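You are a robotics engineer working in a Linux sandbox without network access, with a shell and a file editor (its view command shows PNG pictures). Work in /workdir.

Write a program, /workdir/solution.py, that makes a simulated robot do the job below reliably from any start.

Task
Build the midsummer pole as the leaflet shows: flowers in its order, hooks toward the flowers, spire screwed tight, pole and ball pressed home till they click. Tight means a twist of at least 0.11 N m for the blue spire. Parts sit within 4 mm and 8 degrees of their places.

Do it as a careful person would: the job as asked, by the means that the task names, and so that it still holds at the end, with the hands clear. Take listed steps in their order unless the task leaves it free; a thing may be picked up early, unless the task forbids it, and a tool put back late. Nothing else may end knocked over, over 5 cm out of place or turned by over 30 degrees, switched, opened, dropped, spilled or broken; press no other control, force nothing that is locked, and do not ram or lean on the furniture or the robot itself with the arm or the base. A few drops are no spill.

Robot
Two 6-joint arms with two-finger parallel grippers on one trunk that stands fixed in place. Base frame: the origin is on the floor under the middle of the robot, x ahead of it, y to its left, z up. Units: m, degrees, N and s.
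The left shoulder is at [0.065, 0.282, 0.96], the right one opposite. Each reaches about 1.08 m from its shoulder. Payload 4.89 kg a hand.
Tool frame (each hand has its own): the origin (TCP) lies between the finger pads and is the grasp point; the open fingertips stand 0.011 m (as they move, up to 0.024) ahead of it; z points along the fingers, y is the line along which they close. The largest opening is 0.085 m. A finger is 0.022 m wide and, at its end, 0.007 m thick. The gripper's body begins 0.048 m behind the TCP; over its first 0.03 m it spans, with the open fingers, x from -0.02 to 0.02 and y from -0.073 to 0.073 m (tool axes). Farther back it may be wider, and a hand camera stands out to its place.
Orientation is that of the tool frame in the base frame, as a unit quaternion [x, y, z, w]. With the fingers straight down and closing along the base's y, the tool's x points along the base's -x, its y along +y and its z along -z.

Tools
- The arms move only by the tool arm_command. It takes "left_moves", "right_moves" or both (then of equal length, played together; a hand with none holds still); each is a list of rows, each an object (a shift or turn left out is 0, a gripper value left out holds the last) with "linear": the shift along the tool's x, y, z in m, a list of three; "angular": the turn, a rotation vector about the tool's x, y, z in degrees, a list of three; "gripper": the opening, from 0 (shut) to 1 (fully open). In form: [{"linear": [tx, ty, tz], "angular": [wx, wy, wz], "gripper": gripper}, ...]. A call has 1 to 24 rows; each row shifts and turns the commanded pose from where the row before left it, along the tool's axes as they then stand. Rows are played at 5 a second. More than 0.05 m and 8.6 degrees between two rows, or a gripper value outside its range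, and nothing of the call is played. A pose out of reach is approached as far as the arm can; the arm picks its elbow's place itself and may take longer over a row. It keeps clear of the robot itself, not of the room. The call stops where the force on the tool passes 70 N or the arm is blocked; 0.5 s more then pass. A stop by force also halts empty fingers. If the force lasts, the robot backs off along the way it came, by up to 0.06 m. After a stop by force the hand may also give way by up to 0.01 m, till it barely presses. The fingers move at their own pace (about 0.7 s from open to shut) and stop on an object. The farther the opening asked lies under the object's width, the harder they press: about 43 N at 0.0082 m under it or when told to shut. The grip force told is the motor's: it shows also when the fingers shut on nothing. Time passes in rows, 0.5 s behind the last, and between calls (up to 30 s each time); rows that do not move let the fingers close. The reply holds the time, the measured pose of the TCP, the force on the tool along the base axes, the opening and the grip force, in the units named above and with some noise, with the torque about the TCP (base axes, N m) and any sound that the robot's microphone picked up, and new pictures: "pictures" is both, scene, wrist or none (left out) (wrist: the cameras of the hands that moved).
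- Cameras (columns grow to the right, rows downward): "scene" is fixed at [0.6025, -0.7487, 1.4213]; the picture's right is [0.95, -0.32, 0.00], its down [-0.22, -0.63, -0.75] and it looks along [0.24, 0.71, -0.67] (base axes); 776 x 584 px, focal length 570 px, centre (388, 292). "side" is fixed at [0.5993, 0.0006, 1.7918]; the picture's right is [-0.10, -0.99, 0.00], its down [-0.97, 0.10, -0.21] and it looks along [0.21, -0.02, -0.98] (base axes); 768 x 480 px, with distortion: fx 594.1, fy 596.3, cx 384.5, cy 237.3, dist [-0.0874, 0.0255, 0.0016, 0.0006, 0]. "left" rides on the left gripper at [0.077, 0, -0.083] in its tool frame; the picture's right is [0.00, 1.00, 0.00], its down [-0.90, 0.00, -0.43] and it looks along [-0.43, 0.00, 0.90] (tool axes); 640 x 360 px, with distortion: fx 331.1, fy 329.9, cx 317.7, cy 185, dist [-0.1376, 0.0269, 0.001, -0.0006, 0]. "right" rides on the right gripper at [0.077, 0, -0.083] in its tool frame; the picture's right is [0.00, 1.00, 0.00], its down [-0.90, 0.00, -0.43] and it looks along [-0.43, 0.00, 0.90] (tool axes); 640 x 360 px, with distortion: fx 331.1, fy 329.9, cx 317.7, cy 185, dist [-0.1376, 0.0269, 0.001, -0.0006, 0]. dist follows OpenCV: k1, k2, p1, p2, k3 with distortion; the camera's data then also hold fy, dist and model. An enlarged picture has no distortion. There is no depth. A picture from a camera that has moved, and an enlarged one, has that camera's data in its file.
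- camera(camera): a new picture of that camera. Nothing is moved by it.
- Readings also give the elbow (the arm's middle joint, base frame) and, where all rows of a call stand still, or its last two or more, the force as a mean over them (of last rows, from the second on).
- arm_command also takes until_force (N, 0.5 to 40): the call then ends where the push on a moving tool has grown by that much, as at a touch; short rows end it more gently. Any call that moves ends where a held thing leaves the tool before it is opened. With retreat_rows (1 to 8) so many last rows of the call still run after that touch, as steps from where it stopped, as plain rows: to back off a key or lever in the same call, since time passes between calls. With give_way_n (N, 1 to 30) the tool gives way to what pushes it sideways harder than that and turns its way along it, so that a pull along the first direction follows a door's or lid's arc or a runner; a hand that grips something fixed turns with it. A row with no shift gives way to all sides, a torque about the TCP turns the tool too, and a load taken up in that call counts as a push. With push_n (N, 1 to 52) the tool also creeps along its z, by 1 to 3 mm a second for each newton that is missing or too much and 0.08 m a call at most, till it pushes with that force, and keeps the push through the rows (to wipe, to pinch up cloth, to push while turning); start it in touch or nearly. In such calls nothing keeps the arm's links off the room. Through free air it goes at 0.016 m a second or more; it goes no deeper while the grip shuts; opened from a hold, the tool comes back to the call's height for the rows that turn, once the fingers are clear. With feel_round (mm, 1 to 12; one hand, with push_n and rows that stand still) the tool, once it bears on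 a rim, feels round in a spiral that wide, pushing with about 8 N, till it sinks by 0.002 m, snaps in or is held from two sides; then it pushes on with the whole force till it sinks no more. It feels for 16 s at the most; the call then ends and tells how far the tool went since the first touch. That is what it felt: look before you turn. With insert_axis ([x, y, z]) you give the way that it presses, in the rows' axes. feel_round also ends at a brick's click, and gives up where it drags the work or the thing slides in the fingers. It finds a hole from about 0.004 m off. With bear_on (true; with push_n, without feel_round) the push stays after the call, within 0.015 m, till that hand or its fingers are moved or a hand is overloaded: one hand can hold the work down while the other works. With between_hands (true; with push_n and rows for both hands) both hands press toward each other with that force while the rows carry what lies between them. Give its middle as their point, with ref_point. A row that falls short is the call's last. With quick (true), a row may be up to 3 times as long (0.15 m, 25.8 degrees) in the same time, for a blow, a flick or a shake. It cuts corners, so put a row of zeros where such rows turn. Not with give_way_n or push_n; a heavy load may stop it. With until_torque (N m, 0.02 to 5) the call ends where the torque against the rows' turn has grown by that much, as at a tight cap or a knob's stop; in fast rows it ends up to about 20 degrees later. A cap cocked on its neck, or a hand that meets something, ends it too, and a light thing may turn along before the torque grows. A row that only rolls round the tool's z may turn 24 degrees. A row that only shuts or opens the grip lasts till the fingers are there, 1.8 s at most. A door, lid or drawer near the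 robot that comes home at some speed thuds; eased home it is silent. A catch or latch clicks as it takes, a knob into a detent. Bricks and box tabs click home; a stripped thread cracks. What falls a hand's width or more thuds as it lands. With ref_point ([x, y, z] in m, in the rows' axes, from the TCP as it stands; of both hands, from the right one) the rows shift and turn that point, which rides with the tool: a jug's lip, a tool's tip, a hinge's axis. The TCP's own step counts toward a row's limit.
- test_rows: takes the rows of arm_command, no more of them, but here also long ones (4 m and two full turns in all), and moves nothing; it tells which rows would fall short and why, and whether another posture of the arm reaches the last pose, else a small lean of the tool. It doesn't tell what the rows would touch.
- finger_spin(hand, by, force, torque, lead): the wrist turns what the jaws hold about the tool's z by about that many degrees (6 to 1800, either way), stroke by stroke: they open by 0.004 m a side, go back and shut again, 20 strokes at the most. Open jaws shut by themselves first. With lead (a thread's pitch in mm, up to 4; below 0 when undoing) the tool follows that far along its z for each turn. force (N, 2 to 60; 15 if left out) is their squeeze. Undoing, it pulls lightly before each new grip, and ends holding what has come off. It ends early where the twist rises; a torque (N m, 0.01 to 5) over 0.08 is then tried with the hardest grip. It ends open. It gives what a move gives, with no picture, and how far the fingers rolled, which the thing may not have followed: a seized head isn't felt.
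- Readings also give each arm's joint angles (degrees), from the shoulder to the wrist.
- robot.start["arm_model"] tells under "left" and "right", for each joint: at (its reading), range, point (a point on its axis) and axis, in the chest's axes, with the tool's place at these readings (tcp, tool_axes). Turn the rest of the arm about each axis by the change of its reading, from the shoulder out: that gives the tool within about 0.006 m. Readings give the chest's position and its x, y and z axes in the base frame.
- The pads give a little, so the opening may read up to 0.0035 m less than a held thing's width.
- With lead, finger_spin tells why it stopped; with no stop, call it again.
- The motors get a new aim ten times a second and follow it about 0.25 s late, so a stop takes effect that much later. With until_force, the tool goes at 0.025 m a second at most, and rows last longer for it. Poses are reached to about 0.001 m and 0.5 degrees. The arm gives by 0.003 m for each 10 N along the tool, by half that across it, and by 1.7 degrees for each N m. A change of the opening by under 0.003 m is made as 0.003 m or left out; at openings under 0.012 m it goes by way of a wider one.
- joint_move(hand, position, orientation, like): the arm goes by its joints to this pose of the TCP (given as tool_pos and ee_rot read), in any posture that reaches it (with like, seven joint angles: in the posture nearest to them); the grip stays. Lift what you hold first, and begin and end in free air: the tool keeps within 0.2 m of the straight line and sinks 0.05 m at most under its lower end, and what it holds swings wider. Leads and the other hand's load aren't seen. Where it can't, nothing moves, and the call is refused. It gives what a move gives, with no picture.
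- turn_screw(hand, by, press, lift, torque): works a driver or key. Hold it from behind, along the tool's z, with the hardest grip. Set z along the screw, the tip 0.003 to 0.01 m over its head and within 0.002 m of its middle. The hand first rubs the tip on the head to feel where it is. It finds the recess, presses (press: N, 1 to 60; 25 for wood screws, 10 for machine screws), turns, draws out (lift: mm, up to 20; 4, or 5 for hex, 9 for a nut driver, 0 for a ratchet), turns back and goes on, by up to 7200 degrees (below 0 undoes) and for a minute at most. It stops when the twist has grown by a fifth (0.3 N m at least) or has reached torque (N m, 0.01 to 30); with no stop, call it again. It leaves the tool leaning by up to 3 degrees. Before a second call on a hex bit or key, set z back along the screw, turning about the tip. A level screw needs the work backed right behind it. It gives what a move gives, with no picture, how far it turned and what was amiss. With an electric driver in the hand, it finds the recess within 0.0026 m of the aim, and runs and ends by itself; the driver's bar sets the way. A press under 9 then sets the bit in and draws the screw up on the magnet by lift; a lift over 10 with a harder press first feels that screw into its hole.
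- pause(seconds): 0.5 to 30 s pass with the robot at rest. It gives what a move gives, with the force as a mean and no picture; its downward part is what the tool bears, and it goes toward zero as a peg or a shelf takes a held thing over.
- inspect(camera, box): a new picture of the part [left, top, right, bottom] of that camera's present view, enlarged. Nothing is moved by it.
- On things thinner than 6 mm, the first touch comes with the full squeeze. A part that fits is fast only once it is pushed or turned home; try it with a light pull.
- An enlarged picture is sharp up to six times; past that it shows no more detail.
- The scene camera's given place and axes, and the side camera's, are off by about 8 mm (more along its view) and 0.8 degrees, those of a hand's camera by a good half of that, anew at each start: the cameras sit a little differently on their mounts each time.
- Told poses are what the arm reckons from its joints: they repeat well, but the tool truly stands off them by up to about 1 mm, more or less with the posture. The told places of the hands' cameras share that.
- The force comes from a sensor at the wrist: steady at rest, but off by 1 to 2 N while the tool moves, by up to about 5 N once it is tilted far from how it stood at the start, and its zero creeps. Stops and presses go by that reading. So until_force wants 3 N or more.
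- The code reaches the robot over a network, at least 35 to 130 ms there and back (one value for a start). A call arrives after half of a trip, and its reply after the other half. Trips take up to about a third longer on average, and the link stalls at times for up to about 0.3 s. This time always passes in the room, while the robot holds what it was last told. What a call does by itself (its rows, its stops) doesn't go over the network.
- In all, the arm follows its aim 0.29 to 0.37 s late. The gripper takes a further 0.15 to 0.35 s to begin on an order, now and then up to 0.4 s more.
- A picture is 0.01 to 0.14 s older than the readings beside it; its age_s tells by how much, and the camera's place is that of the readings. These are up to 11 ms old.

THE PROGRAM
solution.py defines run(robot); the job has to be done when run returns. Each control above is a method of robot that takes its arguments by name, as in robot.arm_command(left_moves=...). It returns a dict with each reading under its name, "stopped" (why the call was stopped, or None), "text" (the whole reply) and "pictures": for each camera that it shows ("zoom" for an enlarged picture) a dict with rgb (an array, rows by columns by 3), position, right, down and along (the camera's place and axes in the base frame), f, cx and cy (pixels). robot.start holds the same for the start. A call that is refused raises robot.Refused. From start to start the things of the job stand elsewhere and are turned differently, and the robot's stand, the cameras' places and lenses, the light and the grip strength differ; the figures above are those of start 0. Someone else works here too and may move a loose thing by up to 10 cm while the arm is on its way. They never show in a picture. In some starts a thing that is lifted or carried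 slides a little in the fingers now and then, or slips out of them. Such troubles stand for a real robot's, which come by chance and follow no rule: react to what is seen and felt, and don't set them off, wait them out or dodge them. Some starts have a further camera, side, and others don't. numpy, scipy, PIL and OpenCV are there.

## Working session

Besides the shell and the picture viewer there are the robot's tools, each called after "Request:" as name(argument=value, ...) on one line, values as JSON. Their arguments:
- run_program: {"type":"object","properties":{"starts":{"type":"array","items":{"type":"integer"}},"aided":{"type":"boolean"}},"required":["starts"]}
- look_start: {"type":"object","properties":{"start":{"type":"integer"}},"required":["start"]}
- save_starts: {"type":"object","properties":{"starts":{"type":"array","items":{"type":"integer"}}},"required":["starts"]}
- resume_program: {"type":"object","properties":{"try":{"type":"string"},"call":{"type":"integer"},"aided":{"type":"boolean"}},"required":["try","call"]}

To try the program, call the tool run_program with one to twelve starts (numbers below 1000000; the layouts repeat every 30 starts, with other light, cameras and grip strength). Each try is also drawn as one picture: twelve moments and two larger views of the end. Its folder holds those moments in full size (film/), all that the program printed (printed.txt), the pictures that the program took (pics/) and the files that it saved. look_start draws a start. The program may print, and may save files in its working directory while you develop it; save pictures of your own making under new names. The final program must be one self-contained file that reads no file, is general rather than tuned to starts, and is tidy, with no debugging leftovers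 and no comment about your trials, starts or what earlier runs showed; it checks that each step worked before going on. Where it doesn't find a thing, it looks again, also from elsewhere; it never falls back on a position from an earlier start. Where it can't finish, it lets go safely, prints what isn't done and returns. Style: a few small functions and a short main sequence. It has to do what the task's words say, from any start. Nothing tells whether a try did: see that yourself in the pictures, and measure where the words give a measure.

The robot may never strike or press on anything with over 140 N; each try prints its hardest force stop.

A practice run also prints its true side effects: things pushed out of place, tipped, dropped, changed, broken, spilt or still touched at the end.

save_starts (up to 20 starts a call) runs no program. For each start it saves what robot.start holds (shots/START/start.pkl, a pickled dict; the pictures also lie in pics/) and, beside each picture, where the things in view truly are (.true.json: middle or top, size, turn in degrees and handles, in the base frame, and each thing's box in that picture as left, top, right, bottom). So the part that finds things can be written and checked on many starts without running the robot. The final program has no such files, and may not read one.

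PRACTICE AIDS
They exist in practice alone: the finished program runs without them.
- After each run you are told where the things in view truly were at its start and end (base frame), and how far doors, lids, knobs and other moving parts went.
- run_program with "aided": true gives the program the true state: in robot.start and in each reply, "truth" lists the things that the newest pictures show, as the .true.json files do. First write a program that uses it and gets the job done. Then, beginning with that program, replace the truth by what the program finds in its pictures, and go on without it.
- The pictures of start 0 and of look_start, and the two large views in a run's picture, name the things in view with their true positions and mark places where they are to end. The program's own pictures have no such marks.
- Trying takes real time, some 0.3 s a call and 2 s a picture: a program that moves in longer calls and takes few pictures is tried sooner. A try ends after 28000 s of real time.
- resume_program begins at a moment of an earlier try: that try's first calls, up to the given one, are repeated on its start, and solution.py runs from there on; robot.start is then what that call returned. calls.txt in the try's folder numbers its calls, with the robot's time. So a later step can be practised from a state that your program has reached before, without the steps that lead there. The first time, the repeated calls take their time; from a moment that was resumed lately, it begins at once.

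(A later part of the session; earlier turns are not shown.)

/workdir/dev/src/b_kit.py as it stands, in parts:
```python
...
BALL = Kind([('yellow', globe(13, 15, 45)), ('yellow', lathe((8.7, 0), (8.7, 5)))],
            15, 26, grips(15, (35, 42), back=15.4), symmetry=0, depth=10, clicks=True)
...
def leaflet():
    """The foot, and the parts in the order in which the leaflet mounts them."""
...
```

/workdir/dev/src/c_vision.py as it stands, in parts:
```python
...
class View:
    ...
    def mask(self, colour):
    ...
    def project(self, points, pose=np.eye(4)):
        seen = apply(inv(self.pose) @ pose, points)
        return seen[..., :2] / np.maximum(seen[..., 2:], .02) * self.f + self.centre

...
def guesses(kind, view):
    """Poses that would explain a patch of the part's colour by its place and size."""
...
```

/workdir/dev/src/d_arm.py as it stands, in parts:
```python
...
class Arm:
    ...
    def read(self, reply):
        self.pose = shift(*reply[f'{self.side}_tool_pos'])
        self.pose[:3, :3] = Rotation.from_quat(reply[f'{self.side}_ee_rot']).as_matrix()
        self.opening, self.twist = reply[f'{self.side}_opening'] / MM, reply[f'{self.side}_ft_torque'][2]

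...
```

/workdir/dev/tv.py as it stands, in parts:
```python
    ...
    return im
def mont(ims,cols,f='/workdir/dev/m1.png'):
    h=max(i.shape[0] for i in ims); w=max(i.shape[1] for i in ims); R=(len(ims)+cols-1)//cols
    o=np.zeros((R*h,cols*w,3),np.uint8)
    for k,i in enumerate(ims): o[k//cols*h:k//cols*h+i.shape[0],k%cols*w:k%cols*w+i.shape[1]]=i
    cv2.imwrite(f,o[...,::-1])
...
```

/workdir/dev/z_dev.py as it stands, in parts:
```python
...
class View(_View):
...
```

Request:
run_program(starts=[1,2,3])

```text
start 1: the program ran to its end; ended at 105 s after 52 calls; force stops 0; side effects: none; picture: runs/020_start1/film.png
truly, at the start (base frame, m): pole foot middle [0.868, -0.047, 0.752], turned -96.0 degrees; long crossbar middle [0.674, -0.311, 0.747], turned -91.0 degrees; large wreath middle [0.69, 0.354, 0.771], turned -94.0 degrees; large wreath middle [0.685, 0.282, 0.771], turned -94.0 degrees; short crossbar middle [0.832, -0.307, 0.747], turned -85.0 degrees; small wreath middle [0.681, 0.21, 0.766], turned -94.0 degrees; small wreath middle [0.676, 0.138, 0.766], turned -94.0 degrees; pole sleeve middle [0.771, -0.372, 0.763], turned -89.0 degrees; white flower middle [0.918, 0.17, 0.775], turned -71.0 degrees; blue flower middle [0.945, 0.272, 0.775], turned -71.0 degrees; yellow flower middle [0.861, 0.335, 0.775], turned -71.0 degrees; pink flower middle [0.964, 0.217, 0.775], turned -71.0 degrees; red flower middle [0.899, 0.225, 0.775], turned -71.0 degrees; purple flower middle [0.88, 0.28, 0.775], turned -71.0 degrees; orange flower middle [0.926, 0.326, 0.775], turned -71.0 degrees; little birch middle [0.94, -0.253, 0.796], turned -76.0 degrees
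truly, at the end (base frame, m): pole foot middle [0.868, -0.047, 0.752], turned -96.0 degrees; long crossbar middle [0.674, -0.311, 0.747], turned -91.0 degrees; large wreath middle [0.69, 0.354, 0.771], turned -94.0 degrees; large wreath middle [0.685, 0.282, 0.771], turned -94.0 degrees; short crossbar middle [0.832, -0.307, 0.747], turned -85.0 degrees; small wreath middle [0.681, 0.21, 0.766], turned -94.0 degrees; small wreath middle [0.676, 0.138, 0.766], turned -94.0 degrees; pole sleeve middle [0.771, -0.372, 0.763], turned -89.0 degrees; white flower middle [0.918, 0.17, 0.775], turned -71.0 degrees; blue flower middle [0.945, 0.272, 0.775], turned -71.0 degrees; yellow flower middle [0.861, 0.335, 0.775], turned -71.0 degrees; pink flower middle [0.964, 0.217, 0.775], turned -71.0 degrees; red flower middle [0.899, 0.225, 0.775], turned -71.0 degrees; purple flower middle [0.88, 0.28, 0.775], turned -71.0 degrees; orange flower middle [0.926, 0.326, 0.775], turned -71.0 degrees; little birch middle [0.94, -0.253, 0.796], turned -76.0 degrees
Stopped: not found: pole. Not done: white flower, blue flower, yellow flower, pink flower, red flower, purple flower, orange flower, left birch, right birch, pole, long bar, sleeve, short bar, spire, ball, large left wreath, large right wreath, small left wreath, small right wreath

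start 2: the program ran to its end; ended at 283 s after 150 calls; force stops 0; side effects: none; picture: runs/020_start2/film.png
truly, at the start (base frame, m): pole foot middle [0.862, -0.056, 0.752], turned -99.0 degrees; long crossbar middle [0.67, -0.333, 0.747], turned -81.0 degrees; large wreath middle [0.7, 0.373, 0.771], turned -99.0 degrees; large wreath middle [0.689, 0.302, 0.771], turned -99.0 degrees; short crossbar middle [0.843, -0.28, 0.747], turned -112.0 degrees; small wreath middle [0.678, 0.231, 0.766], turned -99.0 degrees; small wreath middle [0.667, 0.16, 0.766], turned -99.0 degrees; pole sleeve middle [0.801, -0.438, 0.763], turned -112.0 degrees; white flower middle [0.818, 0.191, 0.775], turned -93.0 degrees; blue flower middle [0.88, 0.275, 0.775], turned -93.0 degrees; yellow flower middle [0.826, 0.365, 0.775], turned -93.0 degrees; pink flower middle [0.877, 0.217, 0.775], turned -93.0 degrees; red flower middle [0.821, 0.249, 0.775], turned -93.0 degrees; purple flower middle [0.824, 0.307, 0.775], turned -93.0 degrees; orange flower middle [0.883, 0.333, 0.775], turned -93.0 degrees; little birch middle [0.96, -0.263, 0.796], turned -84.0 degrees
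truly, at the end (base frame, m): pole foot middle [0.862, -0.056, 0.752], turned -99.0 degrees; long crossbar middle [0.67, -0.333, 0.747], turned -81.0 degrees; large wreath middle [0.7, 0.373, 0.771], turned -99.0 degrees; large wreath middle [0.689, 0.302, 0.771], turned -99.0 degrees; short crossbar middle [0.843, -0.28, 0.747], turned -112.0 degrees; small wreath middle [0.678, 0.231, 0.766], turned -99.0 degrees; small wreath middle [0.667, 0.16, 0.766], turned -99.0 degrees; pole sleeve middle [0.801, -0.438, 0.763], turned -112.0 degrees; white flower middle [0.833, 0.06, 0.775], turned -100.0 degrees; blue flower middle [0.827, 0.024, 0.775], turned 140.0 degrees; yellow flower middle [0.822, -0.012, 0.775], turned 137.0 degrees; pink flower middle [0.877, 0.217, 0.775], turned -93.0 degrees; red flower middle [0.821, 0.249, 0.775], turned -93.0 degrees; purple flower middle [0.824, 0.307, 0.775], turned -93.0 degrees; orange flower middle [0.883, 0.333, 0.775], turned -93.0 degrees; little birch middle [0.96, -0.263, 0.796], turned -84.0 degrees
solution.py:852: RuntimeWarning: invalid value encountered in arccos
  def _desc(P): z = P[:3, 2]; return '%.0f/%.0f%s' % (heading(z), np.degrees(np.arccos(-z[2])), '^' * int(P[2, 0] > 0))
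Stopped: not found: pole. Not done: pink flower, red flower, purple flower, orange flower, right birch, pole, long bar, sleeve, short bar, spire, ball, large left wreath, large right wreath, small left wreath, small right wreath

start 3: the program ran to its end; ended at 103 s after 52 calls; force stops 0; side effects: none; picture: runs/020_start3/film.png
truly, at the start (base frame, m): pole foot middle [0.848, -0.052, 0.752], turned -85.0 degrees; long crossbar middle [0.728, -0.366, 0.747], turned -92.0 degrees; large wreath middle [0.767, 0.378, 0.771], turned -96.0 degrees; large wreath middle [0.759, 0.306, 0.771], turned -96.0 degrees; short crossbar middle [0.826, -0.315, 0.747], turned -80.0 degrees; small wreath middle [0.75, 0.235, 0.766], turned -96.0 degrees; small wreath middle [0.742, 0.163, 0.766], turned -96.0 degrees; pole sleeve middle [0.905, -0.303, 0.763], turned -55.0 degrees; white flower middle [0.881, 0.159, 0.775], turned -80.0 degrees; blue flower middle [0.923, 0.255, 0.775], turned -80.0 degrees; yellow flower middle [0.851, 0.33, 0.775], turned -80.0 degrees; pink flower middle [0.933, 0.198, 0.775], turned -80.0 degrees; red flower middle [0.871, 0.216, 0.775], turned -80.0 degrees; purple flower middle [0.861, 0.273, 0.775], turned -80.0 degrees; orange flower middle [0.913, 0.312, 0.775], turned -80.0 degrees; little birch middle [1.02, -0.155, 0.796], turned -80.0 degrees
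truly, at the end (base frame, m): pole foot middle [0.848, -0.052, 0.752], turned -85.0 degrees; long crossbar middle [0.728, -0.366, 0.747], turned -92.0 degrees; large wreath middle [0.767, 0.378, 0.771], turned -96.0 degrees; large wreath middle [0.759, 0.306, 0.771], turned -96.0 degrees; short crossbar middle [0.826, -0.315, 0.747], turned -80.0 degrees; small wreath middle [0.75, 0.235, 0.766], turned -96.0 degrees; small wreath middle [0.742, 0.163, 0.766], turned -96.0 degrees; pole sleeve middle [0.905, -0.303, 0.763], turned -55.0 degrees; white flower middle [0.881, 0.159, 0.775], turned -80.0 degrees; blue flower middle [0.923, 0.255, 0.775], turned -80.0 degrees; yellow flower middle [0.851, 0.33, 0.775], turned -80.0 degrees; pink flower middle [0.933, 0.198, 0.775], turned -80.0 degrees; red flower middle [0.871, 0.216, 0.775], turned -80.0 degrees; purple flower middle [0.861, 0.273, 0.775], turned -80.0 degrees; orange flower middle [0.913, 0.312, 0.775], turned -80.0 degrees; little birch middle [1.02, -0.155, 0.796], turned -80.0 degrees
solution.py:852: RuntimeWarning: invalid value encountered in arccos
  def _desc(P): z = P[:3, 2]; return '%.0f/%.0f%s' % (heading(z), np.degrees(np.arccos(-z[2])), '^' * int(P[2, 0] > 0))
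Stopped: not found: pole. Not done: white flower, blue flower, yellow flower, pink flower, red flower, purple flower, orange flower, left birch, right birch, pole, long bar, sleeve, short bar, spire, ball, large left wreath, large right wreath, small left wreath, small right wreath
```

```bash
cd /workdir; cut -c1-190 runs/020_start2/out.txt | sed -n '13,200p' | grep -v "travel<look" | head -150; grep -h -E "recognise (pole|white)|calib|END" runs/020_start[13]/out.txt | cut -c1-200
```

```text
  calibrate [ 0.7 -5.2 -6.4 -8.8 -3.9  3.8] [-3.3  1.  -0.1 -5.8  4.1  3.1] [882.6 -58.1 740. ] -8.97396645873802
  recognise white flower NO [25, 23, 21, 18, 16]
  recognise blue flower [881.  277.3 746. ] 58 -25/0 [88, 30, 29, 22, 18]
  recognise yellow flower [825.9 366.5 746. ] 59 -134/0^ [97, 22, 14, 13, 10]
  recognise pink flower [877.7 219.3 746. ] 111 119/0 [85]
  recognise red flower [819.  250.4 746. ] 112 160/nan [58]
  recognise purple flower [823.4 308.5 746. ] 59 70/0 [89]
  recognise orange flower [882.  335.5 746. ] 62 -96/0^ [84]
  recognise left birch [ 968.9 -336.7  746. ] 36 -129/0^ [80, 79, 41, 40, 35]
  recognise right birch [ 960.8 -261.8  746. ] 33 -86/0^ [80, 79, 41, 40, 35]
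  recognise pole NO []
  recognise long bar [ 686.5 -329.9  740. ] 9 -144/0^ [73, 44, 19, 16]
  recognise sleeve [ 801.3 -437.2  740. ] 22 -123/0^ [97, 45, 44, 42, 41]
  recognise short bar [ 858.  -284.9  740. ] -22 -34/0 [91, 62, 52, 47, 43]
  recognise spire [694.6 -58.7 740. ] 2 179/0^ [60, 55, 31, 29, 19]
  recognise ball [840.  384.2 740. ] 28 -155/0^ [55, 54, 50, 40]
  recognise large left wreath [689.4 303.8 746. ] 171 -11/0^ [83, 83, 72, 60, 58]
  recognise large right wreath [700.4 374.5 746. ] 171 -4/0^ [83, 83, 72, 60, 58]
  recognise small left wreath [667.  161.6 746. ] 171 47/0^ [83, 83, 70, 66, 52]
  recognise small right wreath [678.  233.1 746. ] 171 -20/0^ [83, 83, 70, 66, 52]
  recognise white flower NO [23, 21, 21, 20, 17]
  recognise pole NO []
  recognise white flower [817.  192.7 746. ] 59 93/0 [86, 36, 31, 26, 22]
  recognise pole [1000.8 -410.2  746. ] 30 106/0 [53, 26, 11]
== white flower after call 50 t=94.0
   plan left -31/30 > -39/30 cpu 0.1
  51 t=100.2 l travel<pick n=10 p=[785.3 211.  861.8] F=[-0.3  0.3 -0.4] Tz=0.02 o=38.4
    rest 52 [0.7 0.2 0. ] [-0.  -0.  -0.2] [84.2]
   plan left -31/30 > -39/30 cpu 0.1
  53 t=101.7 l pick<install n=3 p=[785.8 212.4 861.8] F=[-0.6 -0.1 -0.5] Tz=0.06 o=38.4
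  54 t=105.0 l pick<install n=3 p=[811.2 196.7 810.6] F=[-0.9  0.8  0.2] Tz=0.02 o=38.4
  55 t=106.6 l set_fingers<pick n=1 p=[811.2 196.7 810.6] F=[-0.9  0.9  0.1] Tz=0.01 o=26.1
  56 t=107.9 l pick<install n=3 p=[811.6 196.5 845.1] F=[-0.5 -0.1 -1.4] Tz=0.05 o=26.1
  57 t=110.3 r travel<watch n=8 p=[ 741.3 -108.3  894.8] F=[ 0.8  0.4 -0.9] Tz=0.09 o=85.2
  58 t=112.2 l travel<align n=6 p=[829.   66.5 838.3] F=[-0.1  0.4  0. ] Tz=0.01 o=26.1
    fit green [59, 60] [-0.3  0.7 -0. ] [ 0. -0.  0.] [79.  95.2]
    fit green [59] [-0.1  0.  -0.2] [0. 0. 0.] [78.9]
    fit green [60] [ 0.4 -0.2  0. ] [ 0. -0. -0.] [98.4]
    fit heart [59, 60] [0.  1.4 2.7] [-2.5 -5.9 -1.6] [56.1 27.9]
   measure vs seat [-0.3  0.7 30.8] [-2.6 -5.7 -1.9]
  61 t=113.8 l travel<align n=3 p=[835.5  62.5 835.9] F=[-0.6  0.3 -0.8] Tz=0.01 o=26.1
    fit green [62, 63] [-0.2 -0.1  0. ] [ 0. -0. -0.] [81.6 86.4]
    fit green [62] [-0.1  0.  -0.1] [-0.  0.  0.] [82.3]
    fit green [63] [ 0.6 -0.3  0.1] [ 0. -0. -0.] [92.8]
    fit heart [62, 63] [ 1.3 -0.6 -0.2] [-0.6 -1.4  0.6] [44.7 36.6]
   measure vs seat [ 1.8 -0.5 28. ] [-0.2 -1.6  0.7]
  64 t=115.4 l lower<install n=3 p=[835.1  62.4 829.1] F=[0.2 0.4 0. ] Tz=0.0 o=26.1
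  65 t=118.2 l lower<install n=17 p=[835.4  63.1 817.5] F=[-0.6  1.1 -0.8] Tz=0.01 o=26.1 stopped in row 11 (left hand): the force on the tool changed by as much as was asked
  66 t=126.6 l lower<install n=3 p=[833.   62.7 811.3] F=[-0.5  1.   1. ] Tz=-0.02 o=26.1 the left tool went since the first touch: [-0.0025, -0.0004, -0.0056] stopped in row 3 (left hand): 
  67 t=127.9 l set_fingers<let_go n=1 p=[833.   62.8 811.3] F=[0.1 0.4 0.1] Tz=-0.01 o=33.9
  68 t=129.4 l let_go<install n=4 p=[816.3  78.9 866.3] F=[ 0.1  0.1 -0.7] Tz=0.0 o=33.9
    fit green [69, 70] [ 0.5 -1.1  0. ] [-0.  -0.   0.2] [86.5 89. ]
    fit green [69] [-0.1 -0.  -0. ] [-0.  0.  0.] [86.9]
    fit green [70] [ 0.1 -0.   0.1] [ 0. -0. -0.] [87.4]
    fit heart [69, 70] [ 1.  -0.7  0.8] [ 0.4 -2.1 -0.8] [70.5 39.1]
   measure vs seat [0.9 0.6 0.8] [ 0.4 -2.1 -1. ]
== blue flower after call 70 t=129.4
   plan left 28/30 > -99/30 cpu 0.0
  71 t=133.5 l travel<pick n=15 p=[848.1 259.5 862. ] F=[-0.5 -0.5 -0.1] Tz=0.03 o=38.1
    rest 72 [-0.3 -0.4 -0. ] [-0.  -0.  58.7] [75.]
   plan left 27/30 > -99/30 cpu 0.0
  73 t=135.0 l pick<install n=3 p=[847.7 260.2 862.1] F=[ 0.3 -0.1  0. ] Tz=0.05 o=38.1
  74 t=138.3 l pick<install n=4 p=[874.9 273.7 810.1] F=[-0.1  0.6  0.4] Tz=-0.01 o=38.1
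  75 t=139.9 l set_fingers<pick n=1 p=[874.9 273.5 810.2] F=[-0.2  0.3  0.6] Tz=0.0 o=26.1
  76 t=141.2 l pick<install n=3 p=[875.  273.8 844.8] F=[-0.3  0.3 -0.6] Tz=-0.02 o=26.1
  77 t=143.8 r travel<watch n=9 p=[654.3 -57.9 894.8] F=[ 0.9  0.3 -0.8] Tz=0.04 o=85.2
  78 t=149.7 l travel<align n=24 p=[809.   35.7 889.8] F=[-0.4  0.  -0.3] Tz=0.04 o=26.1
  79 t=151.1 l travel<align n=3 p=[829.   31.7 839.2] F=[-0.4  0.1 -0.2] Tz=0.01 o=26.1
    fit green [80, 81] [ 0.7 -0.3  0. ] [ 0. -0. -0.] [24.6 90.1]
    fit green [80] [-0.2  0.7 -1. ] [-0.  0. -0.] [47.9]
    fit green [81] [ 0.1 -0.2  0. ] [ 0. -0. -0.] [90.6]
    fit blue [80, 81] [1.  1.9 0.5] [-0.2  0.4  2. ] [48.1 40.4]
   measure vs seat [-0.3  2.4 29.5] [-0.1  0.3  2.2]
  82 t=152.7 l lower<install n=3 p=[830.3  29.3 830.6] F=[-0.3 -0.2  0. ] Tz=0.05 o=26.1
  83 t=157.0 l lower<install n=16 p=[829.5  29.3 810.4] F=[-0.2 -0.1  0.8] Tz=0.02 o=26.1 stopped in row 16 (left hand): the force on the tool changed by as much as was asked
  84 t=158.5 l set_fingers<let_go n=1 p=[829.5  29.3 810.3] F=[-0.4  0.   0.2] Tz=0.03 o=33.9
  85 t=160.0 l let_go<install n=4 p=[834.9  59.4 861.9] F=[-0.3 -0.9 -0.9] Tz=0.01 o=33.9
    fit green [86, 87] [-0.4  0.5  0. ] [-0.  0. -0.] [75.9 75. ]
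    fit green [86] [-0.2  0.1 -0.1] [0. 0. 0.] [76.]
    fit green [87] [ 0.4 -0.8 -0. ] [ 0. -0. -0.] [79.4]
    fit blue [86, 87] [1.6 0.4 0.7] [-0.5 -3.   0.7] [51.  53.2]
   measure vs seat [ 1.9 -0.2  0.7] [-0.5 -2.9  0.7]
== yellow flower after call 87 t=160.0
   plan left 29/30 > -99/30 cpu 0.0
  88 t=165.9 l travel<pick n=24 p=[796.  338.2 861.5] F=[-0.6 -0.6 -0.2] Tz=0.05 o=38.1
  89 t=167.4 l travel<pick n=4 p=[794.7 347.9 861.8] F=[-0.2 -0.1 -0.4] Tz=0.02 o=38.1
    rest 90 [ 0.6 -0.4 -0. ] [ 0.  -0.  -1.3] [92.2]
   plan left 28/30 > -99/30 cpu 0.0
  91 t=168.9 l pick<install n=3 p=[794.3 348.9 861.5] F=[-0.3 -0.3 -0.5] Tz=0.02 o=38.1
  92 t=172.2 l pick<install n=3 p=[819.3 363.1 810.5] F=[0.  0.7 0.4] Tz=-0.04 o=38.1
  93 t=173.8 l set_fingers<pick n=1 p=[819.3 363.1 810.5] F=[0.2 0.5 0.8] Tz=-0.02 o=26.1
  94 t=175.1 l pick<install n=3 p=[819.2 362.9 845.3] F=[ 0.  -0.4 -0.7] Tz=0.04 o=26.1
  95 t=176.5 r travel<watch n=3 p=[649.6 -94.6 894.7] F=[ 0.8  1.3 -0.9] Tz=-0.04 o=85.2
  96 t=180.0 r travel<align n=12 p=[ 580.4 -360.1 1059.4] F=[-0.4  1.  -0.1] Tz=-0.03 o=85.2
  97 t=185.8 l travel<align n=24 p=[781.    1.1 860.8] F=[-0.3  0.  -0.3] Tz=0.02 o=26.1
  98 t=187.1 l travel<align n=3 p=[823.2  -5.4 839.5] F=[-0.8 -0.2 -0.1] Tz=0.06 o=26.1
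    fit green [99, 100] [ 0.3  1.3 -0. ] [ 0. -0. -0.] [41.5 73. ]
    fit green [99] [-0.1  0.2 -0.3] [-0.  0. -0.] [48.2]
    fit green [100] [-0.   0.1  0. ] [ 0. -0.  0.] [73.]
    fit yellow [99, 100] [ 1.4  2.5 -0.1] [-0.  -0.5  3.2] [58.  23.3]
! mishap: the yellow flower is not seen
!! MISHAP the yellow flower is not seen
  101 t=188.8 l set_fingers<let_go n=1 p=[823.2  -5.3 839.5] F=[-0.4  0.   0. ] Tz=0.03 o=33.9
  102 t=190.3 l let_go<install n=4 p=[828.5  25.1 890.9] F=[-0.1 -0.8 -1. ] Tz=0.02 o=33.9
== left birch after call 102 t=190.3
   plan right -9/35 > 21/35 cpu 0.2
  103 t=194.2 r travel<pick n=15 p=[ 927.6 -332.1  870.2] F=[ 0.1  0.2 -0.5] Tz=0.03 o=47.1
    rest 104 [ 0.7 -0.8  0. ] [0. 0. 0.] [72.5]
   plan right -9/35 > 21/35 cpu 0.2
  105 t=195.8 r pick<install n=3 p=[ 929.1 -331.8  871.3] F=[ 0.   1.1 -0.7] Tz=-0.05 o=47.1
  106 t=199.2 r pick<install n=4 p=[ 962.7 -336.4  821.2] F=[ 0.2  0.5 -0.1] Tz=0.0 o=47.1
  107 t=201.4 r set_fingers<pick n=1 p=[ 962.7 -336.4  821.3] F=[0.1 0.2 0.3] Tz=0.01 o=32.7
  108 t=202.8 r pick<install n=3 p=[ 962.7 -336.5  856.3] F=[ 0.1  0.5 -1.1] Tz=-0.01 o=32.7
  109 t=205.3 l travel<watch n=9 p=[881.9 231.4 894.7] F=[-0.9 -0.2 -1. ] Tz=0.13 o=33.9
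  110 t=209.0 r travel<align n=14 p=[913.   42.  850.8] F=[ 0.4  0.8 -0.6] Tz=-0.01 o=32.7
    fit green [111, 112] [-0.4 -1.9 -0. ] [-0.   0.   0.1] [74.4 60.7]
    fit green [111] [ 0.  -0.8 -0.5] [-0.  0.  0.] [94.9]
    fit green [112] [ 0.  0. -0.] [-0.  0. -0.] [61.3]
    fit green [111, 112] [-0.9  0.9  3.9] [1.  0.6 0. ] [41.3 61.8]
   measure vs seat [-0.   4.  32.9] [1.4 0.5 0. ]
  113 t=210.6 r travel<align n=3 p=[912.3  39.2 846.1] F=[ 0.7  0.5 -0.9] Tz=0.03 o=32.7
    fit green [114, 115] [ 0.1 -0.1  0. ] [-0.  0.  0.] [65.  60.3]
    fit green [114] [-0.2 -0.5 -0.6] [-0.  0.  0.] [77.5]
    fit green [115] [ 0. -0.  0.] [-0.  0. -0.] [60.3]
    fit green [114, 115] [ 0.4 -0.2  0.6] [-1.  -0.3  0. ] [46.1 57.8]
   measure vs seat [ 0.3 -0.9 28.7] [-1.2 -0.2 -0. ]
  116 t=212.2 r lower<install n=3 p=[912.9  38.4 838.3] F=[ 0.5  0.2 -0.9] Tz=0.05 o=32.7
  117 t=215.8 r lower<install n=16 p=[912.1  38.3 821.5] F=[ 0.3  1.  -0.4] Tz=-0.04 o=32.7 stopped in row 15 (right hand): the force on the tool changed by as much as was asked
  118 t=233.2 r lower<install n=3 p=[910.2  36.9 820.7] F=[1.  3.4 6. ] Tz=0.02 o=32.7 the right tool went since the first touch: [-0.0018, -0.0016, -0.0006]
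  119 t=235.3 r set_fingers<let_go n=1 p=[910.1  37.  820.7] F=[ 0.7  0.5 -0.3] Tz=0.01 o=43.5
  120 t=236.7 r let_go<install n=3 p=[878.2  23.2 866.3] F=[ 0.4  0.5 -0.9] Tz=0.01 o=43.5
    fit green [121, 122] [-0.1  1.2 -0. ] [-0.   0.   0.2] [58.2 57.5]
    fit green [121] [-0.  -0.3 -0.2] [-0.  0.  0.] [60.]
    fit green [122] [ 0.1  0.  -0. ] [-0.  0.  0.] [56.8]
    fit green [121, 122] [-0.6  1.3  3.5] [ 1.7 -3.1  0. ] [60.  66.3]
   measure vs seat [-0.2 -0.   3.5] [ 1.7 -3.1 -0.2]
! mishap: the left birch is not in its place
!! MISHAP the left birch is not in its place
== pole after call 122 t=236.7
   plan right -30/46 > 21/46 cpu 0.1
  123 t=240.8 r travel<pick n=15 p=[ 952.  -383.8  878.7] F=[ 0.   0.8 -0.4] Tz=-0.01 o=37.5
    rest 124 [-5.7  3.8  0. ] [ 0.  -0.  16.7] [4.3]
  recognise pole NO []
  recognise pole NO [27, 11]
! mishap: not found: pole
!! MISHAP not found: pole
  149 t=279.6 l travel<run n=12 p=[ 579.6  360.  1059.8] F=[ 0.2 -0.2 -0.3] Tz=0.02 o=33.9
  150 t=282.8 r travel<run n=12 p=[ 580.6 -360.5 1059.5] F=[ 0.9  0.6 -0.3] Tz=0.01 o=37.5
END t=282.8 real=481
  calibrate [-0.6 -0.1 -0.9 -1.3  4.9 -6.7] [ 0.3 -7.3 -0.1 -1.6 14.7 -2.5] [888.4 -48.7 740. ] -5.50539920832078
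  recognise white flower [936.5 170.4 746. ] 30 -67/0^ [42, 31, 21, 20, 19]
  recognise pole NO [23]
  recognise pole NO [21]
  recognise pole NO [12, 7]
END t=105.1 real=163
  calibrate [-0.2 -3.   4.8 -6.6  1.8 -1.1] [ -0.4  -2.4  -1.1  -4.7 -11.   -2.1] [866.5 -49.7 740. ] 5.062767816450815
  recognise white flower [869.5 262.8 746. ] 35 -18/0 [31, 28, 20, 19, 18]
  recognise pole NO []
  recognise pole NO []
  recognise pole NO []
END t=103.3 real=163
```

```bash
cd /workdir; cat > dev/mo.py <<'E'
import sys,glob,cv2,numpy as np
run,cols,*ns=sys.argv[1:]; cols=int(cols); ims=[]
for n in ns:
    r=run
    if ':' in n: r,n=n.split(':')
    f=glob.glob(f'/workdir/runs/{r}/v{int(n):03d}_*.jpg')[0]; im=cv2.imread(f); cv2.putText(im,f.split('/')[-1][:-4],(4,14),0,.5,(255,255,0),1); ims.append(im)
h=max(i.shape[0] for i in ims); w=max(i.shape[1] for i in ims); o=np.zeros(((len(ims)+cols-1)//cols*h,cols*w,3),np.uint8)
for k,i in enumerate(ims): o[k//cols*h:k//cols*h+i.shape[0],k%cols*w:k%cols*w+i.shape[1]]=i
cv2.imwrite('/workdir/dev/m1.png',o)
E
ls runs/020_start2/v0[0-3]*; python dev/mo.py 020_start2 3 $(ls runs/020_start2/v0[01]* | head -6 | sed 's/.*v0*\([0-9]*\)_.*/\1/')
```

```text
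runs/020_start2/v002_survey.jpg
runs/020_start2/v004_survey.jpg
runs/020_start2/v006_survey.jpg
runs/020_start2/v008_survey.jpg
runs/020_start2/v010_survey.jpg
runs/020_start2/v012_survey.jpg
runs/020_start2/v014_survey.jpg
runs/020_start2/v017_survey.jpg
runs/020_start2/v019_survey.jpg
runs/020_start2/v021_survey.jpg
runs/020_start2/v024_survey.jpg
runs/020_start2/v026_survey.jpg
runs/020_start2/v028_survey.jpg
runs/020_start2/v030_survey.jpg
runs/020_start2/v032_survey.jpg
runs/020_start2/v034_survey.jpg
runs/020_start2/v036_survey.jpg
runs/020_start2/v038_survey.jpg
```

View /workdir/dev/m1.png

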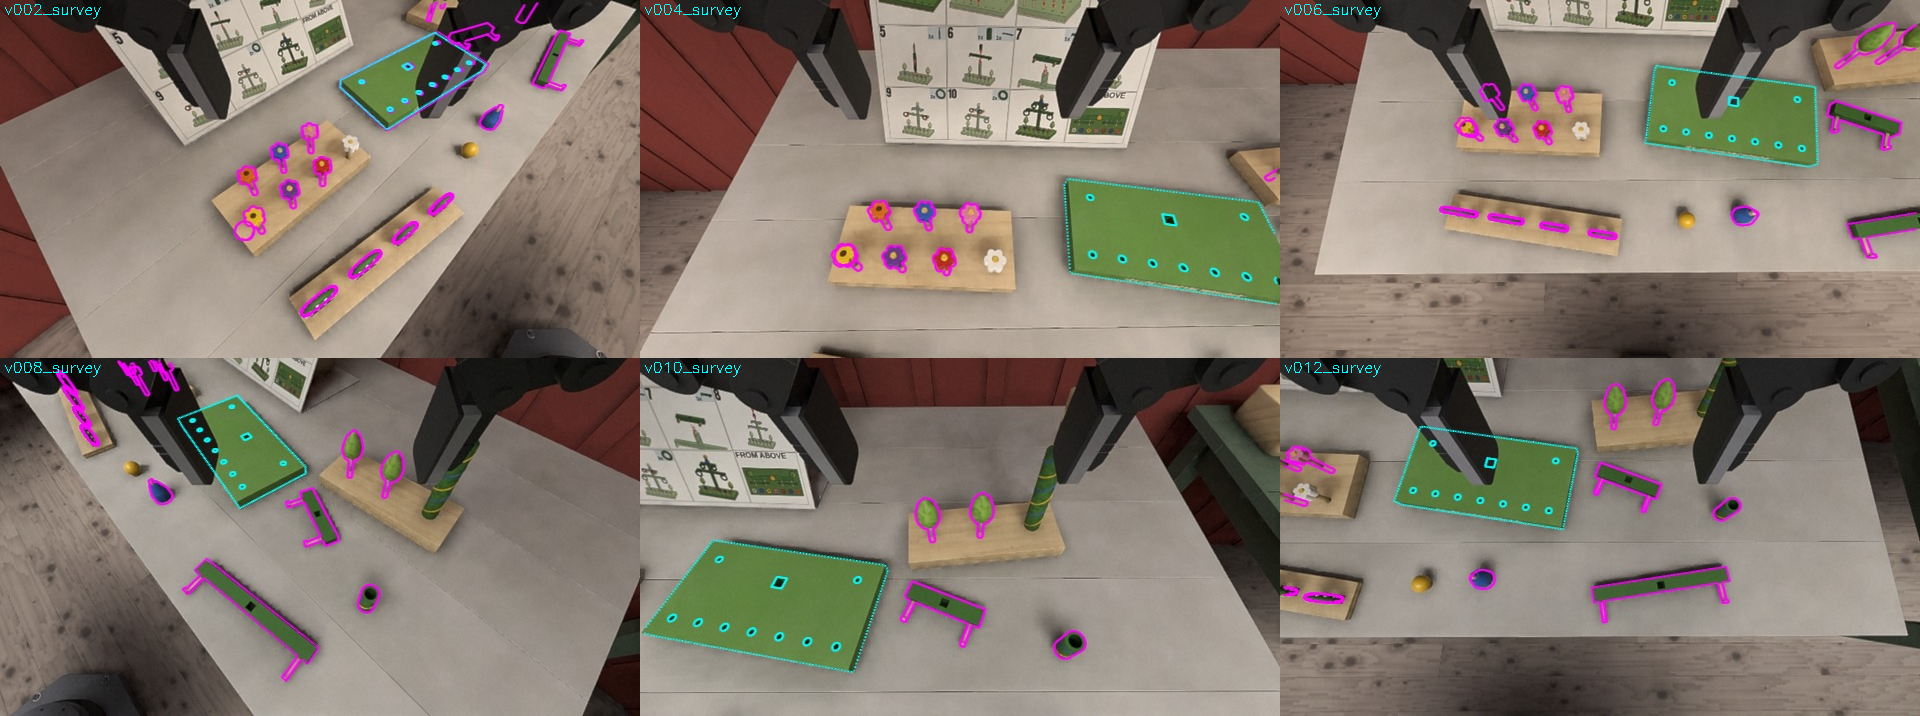

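```bash
cd /workdir; python dev/mo.py 020_start2 3 52 59 60 72 80 81 99 100 104 114 115 122; ls runs/020_start2/pics | sed -n '9,14p'
```

```text
002_zoom.json
002_zoom.png
005_zoom.json
005_zoom.png
007_zoom.json
007_zoom.png
```

View /workdir/dev/m1.png

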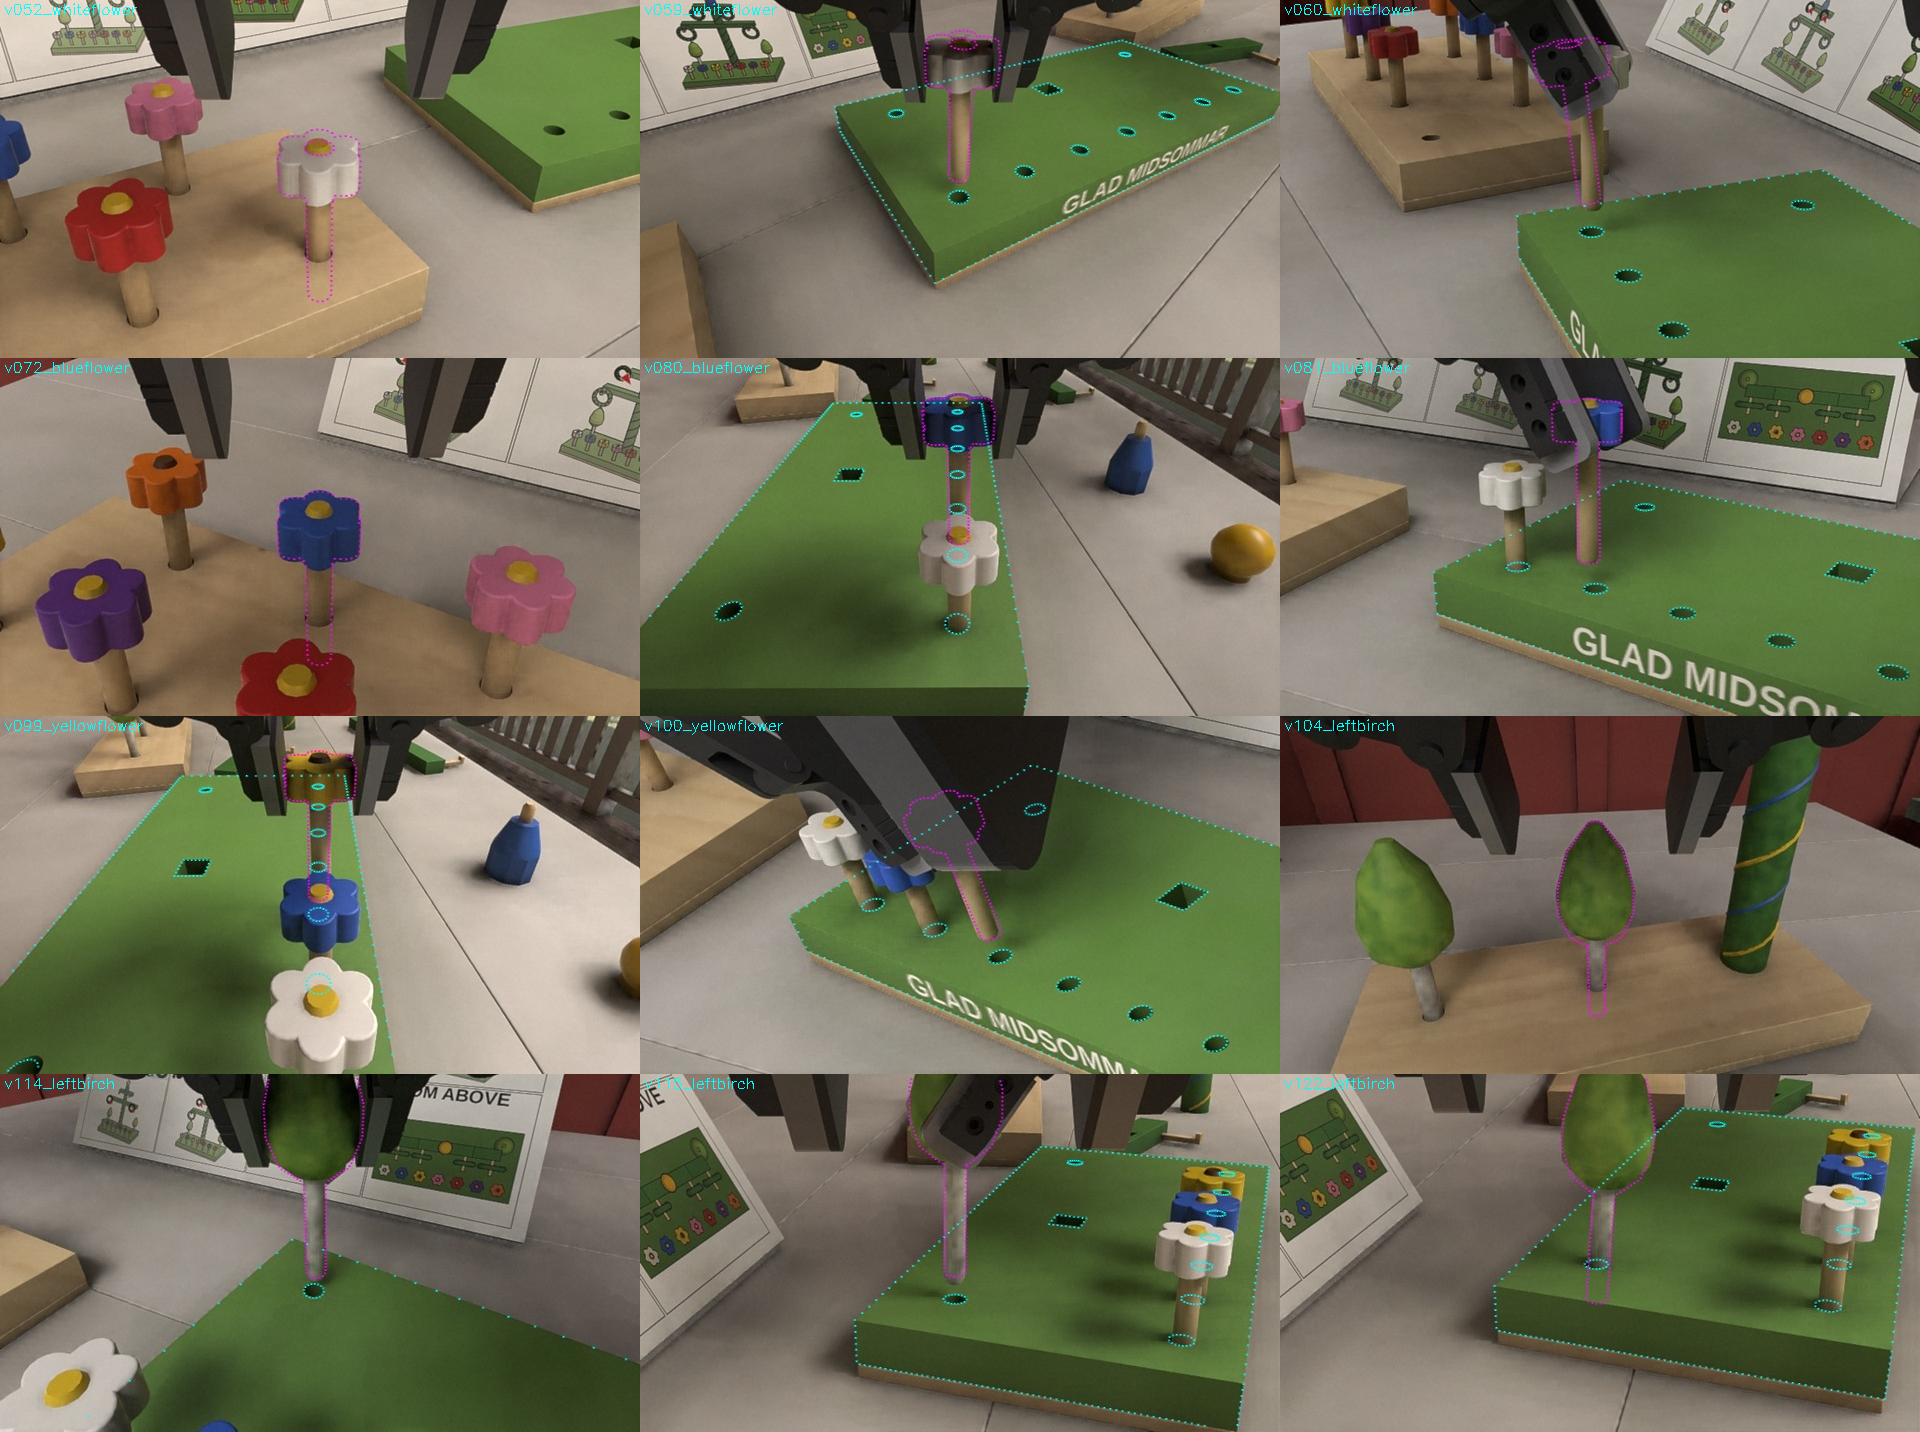

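```bash
cd /workdir; sed -n '1,8p;148,152p' runs/020_start2/calls.txt | cut -c1-150; cat >> dev/tv.py <<'E'
class Run:
    def __init__(s,name):
        s.dir=f'/workdir/runs/{name}'; s.rec=pickle.load(open(s.dir+'/rec.pkl','rb')) if os.path.exists(s.dir+'/rec.pkl') else []
        ns=sorted(int(os.path.basename(f)[1:4]) for f in glob.glob(s.dir+'/v*.jpg')); s.file=dict(zip(ns,sorted(glob.glob(s.dir+'/pics/*_zoom.png'))[-len(ns):]))
    def view(s,m):
        rgb=np.ascontiguousarray(cv2.imread(s.file[m['n']])[...,::-1]); v=View(dict(m['pic'],rgb=rgb),np.eye(4),m['grey'],m['distance']); v.pose=m['pose']; v.rgb=rgb; v.n=m['n']; return v
    def at(s,n): return [r for r in s.rec if any(v['n']==n for v in r['views'])]
    def v(s,n): return [s.view(v) for v in s.at(n)[-1]['views'] if v['n']==n][0]
PARTS={p.name:p for p in (lambda f,p:[f]+p)(*leaflet())}
def crop(im,u,w=80,h=80,k=4): 
    return cv2.resize(cv2.getRectSubPix(im,(w,h),(float(u[0]),float(u[1]))),None,fx=k,fy=k,interpolation=cv2.INTER_NEAREST)[::-1,::-1]
E
cat > dev/t5.py <<'E'
exec(open('/workdir/dev/tv.py').read())
R=Run('020_start2'); ims=[]
for n,c in ((60,'white'),(81,'blue'),(115,'pale'),(114,'pale')):
    r=R.at(n)[0]; v=R.v(n); u=v.project([0,0,.025],r['pose'])
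    ims+=[crop(v.rgb,u,100,190,3),crop(np.uint8(np.dstack([v.mask('wood'),v.mask('green'),v.mask(c)])*255),u,100,190,3)]
r=[r for r in R.rec if r['what']=='search' and r['name']=='spire'][0]
for n in (6,12):
    v=R.v(n); g=[g for g in guesses(BALL,v) if g[0,3]<.75][0]; u=v.project([0,0,.015],g); ims+=[crop(v.rgb,u,30,30,10),crop(np.uint8(np.dstack([v.mask('wood'),v.mask('gripper'),v.mask('yellow')])*255),u,30,30,10)]
    print(v.hue[int(u[1]),int(u[0])-10:int(u[0])+11].round(),v.saturation[int(u[1]),int(u[0])-10:int(u[0])+11])
mont(ims,6)
E
python dev/t5.py
```

```text
1 3.0 s arm_command
2 3.0 s inspect
3 5.8 s arm_command
4 5.9 s inspect
5 7.9 s arm_command
6 7.9 s inspect
7 10.9 s arm_command
8 10.9 s inspect
148 276.1 s inspect
149 279.6 s arm_command
150 282.8 s arm_command
[180.  52.  46.  46.  47.  47.  47.  47.  47.  46.  46.  46.  46.  47.  47.  46.  46.  45.  44.  43.  42.] [0.01 0.07 0.26 0.51 0.68 0.75 0.75 0.71 0.67 0.65 0.65 0.67 0.7  0.74 0.76 0.77 0.75 0.71 0.6  0.4  0.17]
[41. 42. 43. 43. 44. 45. 46. 47. 47. 47. 46. 46. 46. 46. 46. 46. 46. 46. 46. 46. 46.] [0.4  0.55 0.64 0.72 0.76 0.78 0.78 0.79 0.78 0.75 0.71 0.66 0.61 0.59 0.6  0.62 0.67 0.7  0.69 0.59 0.4 ]
```

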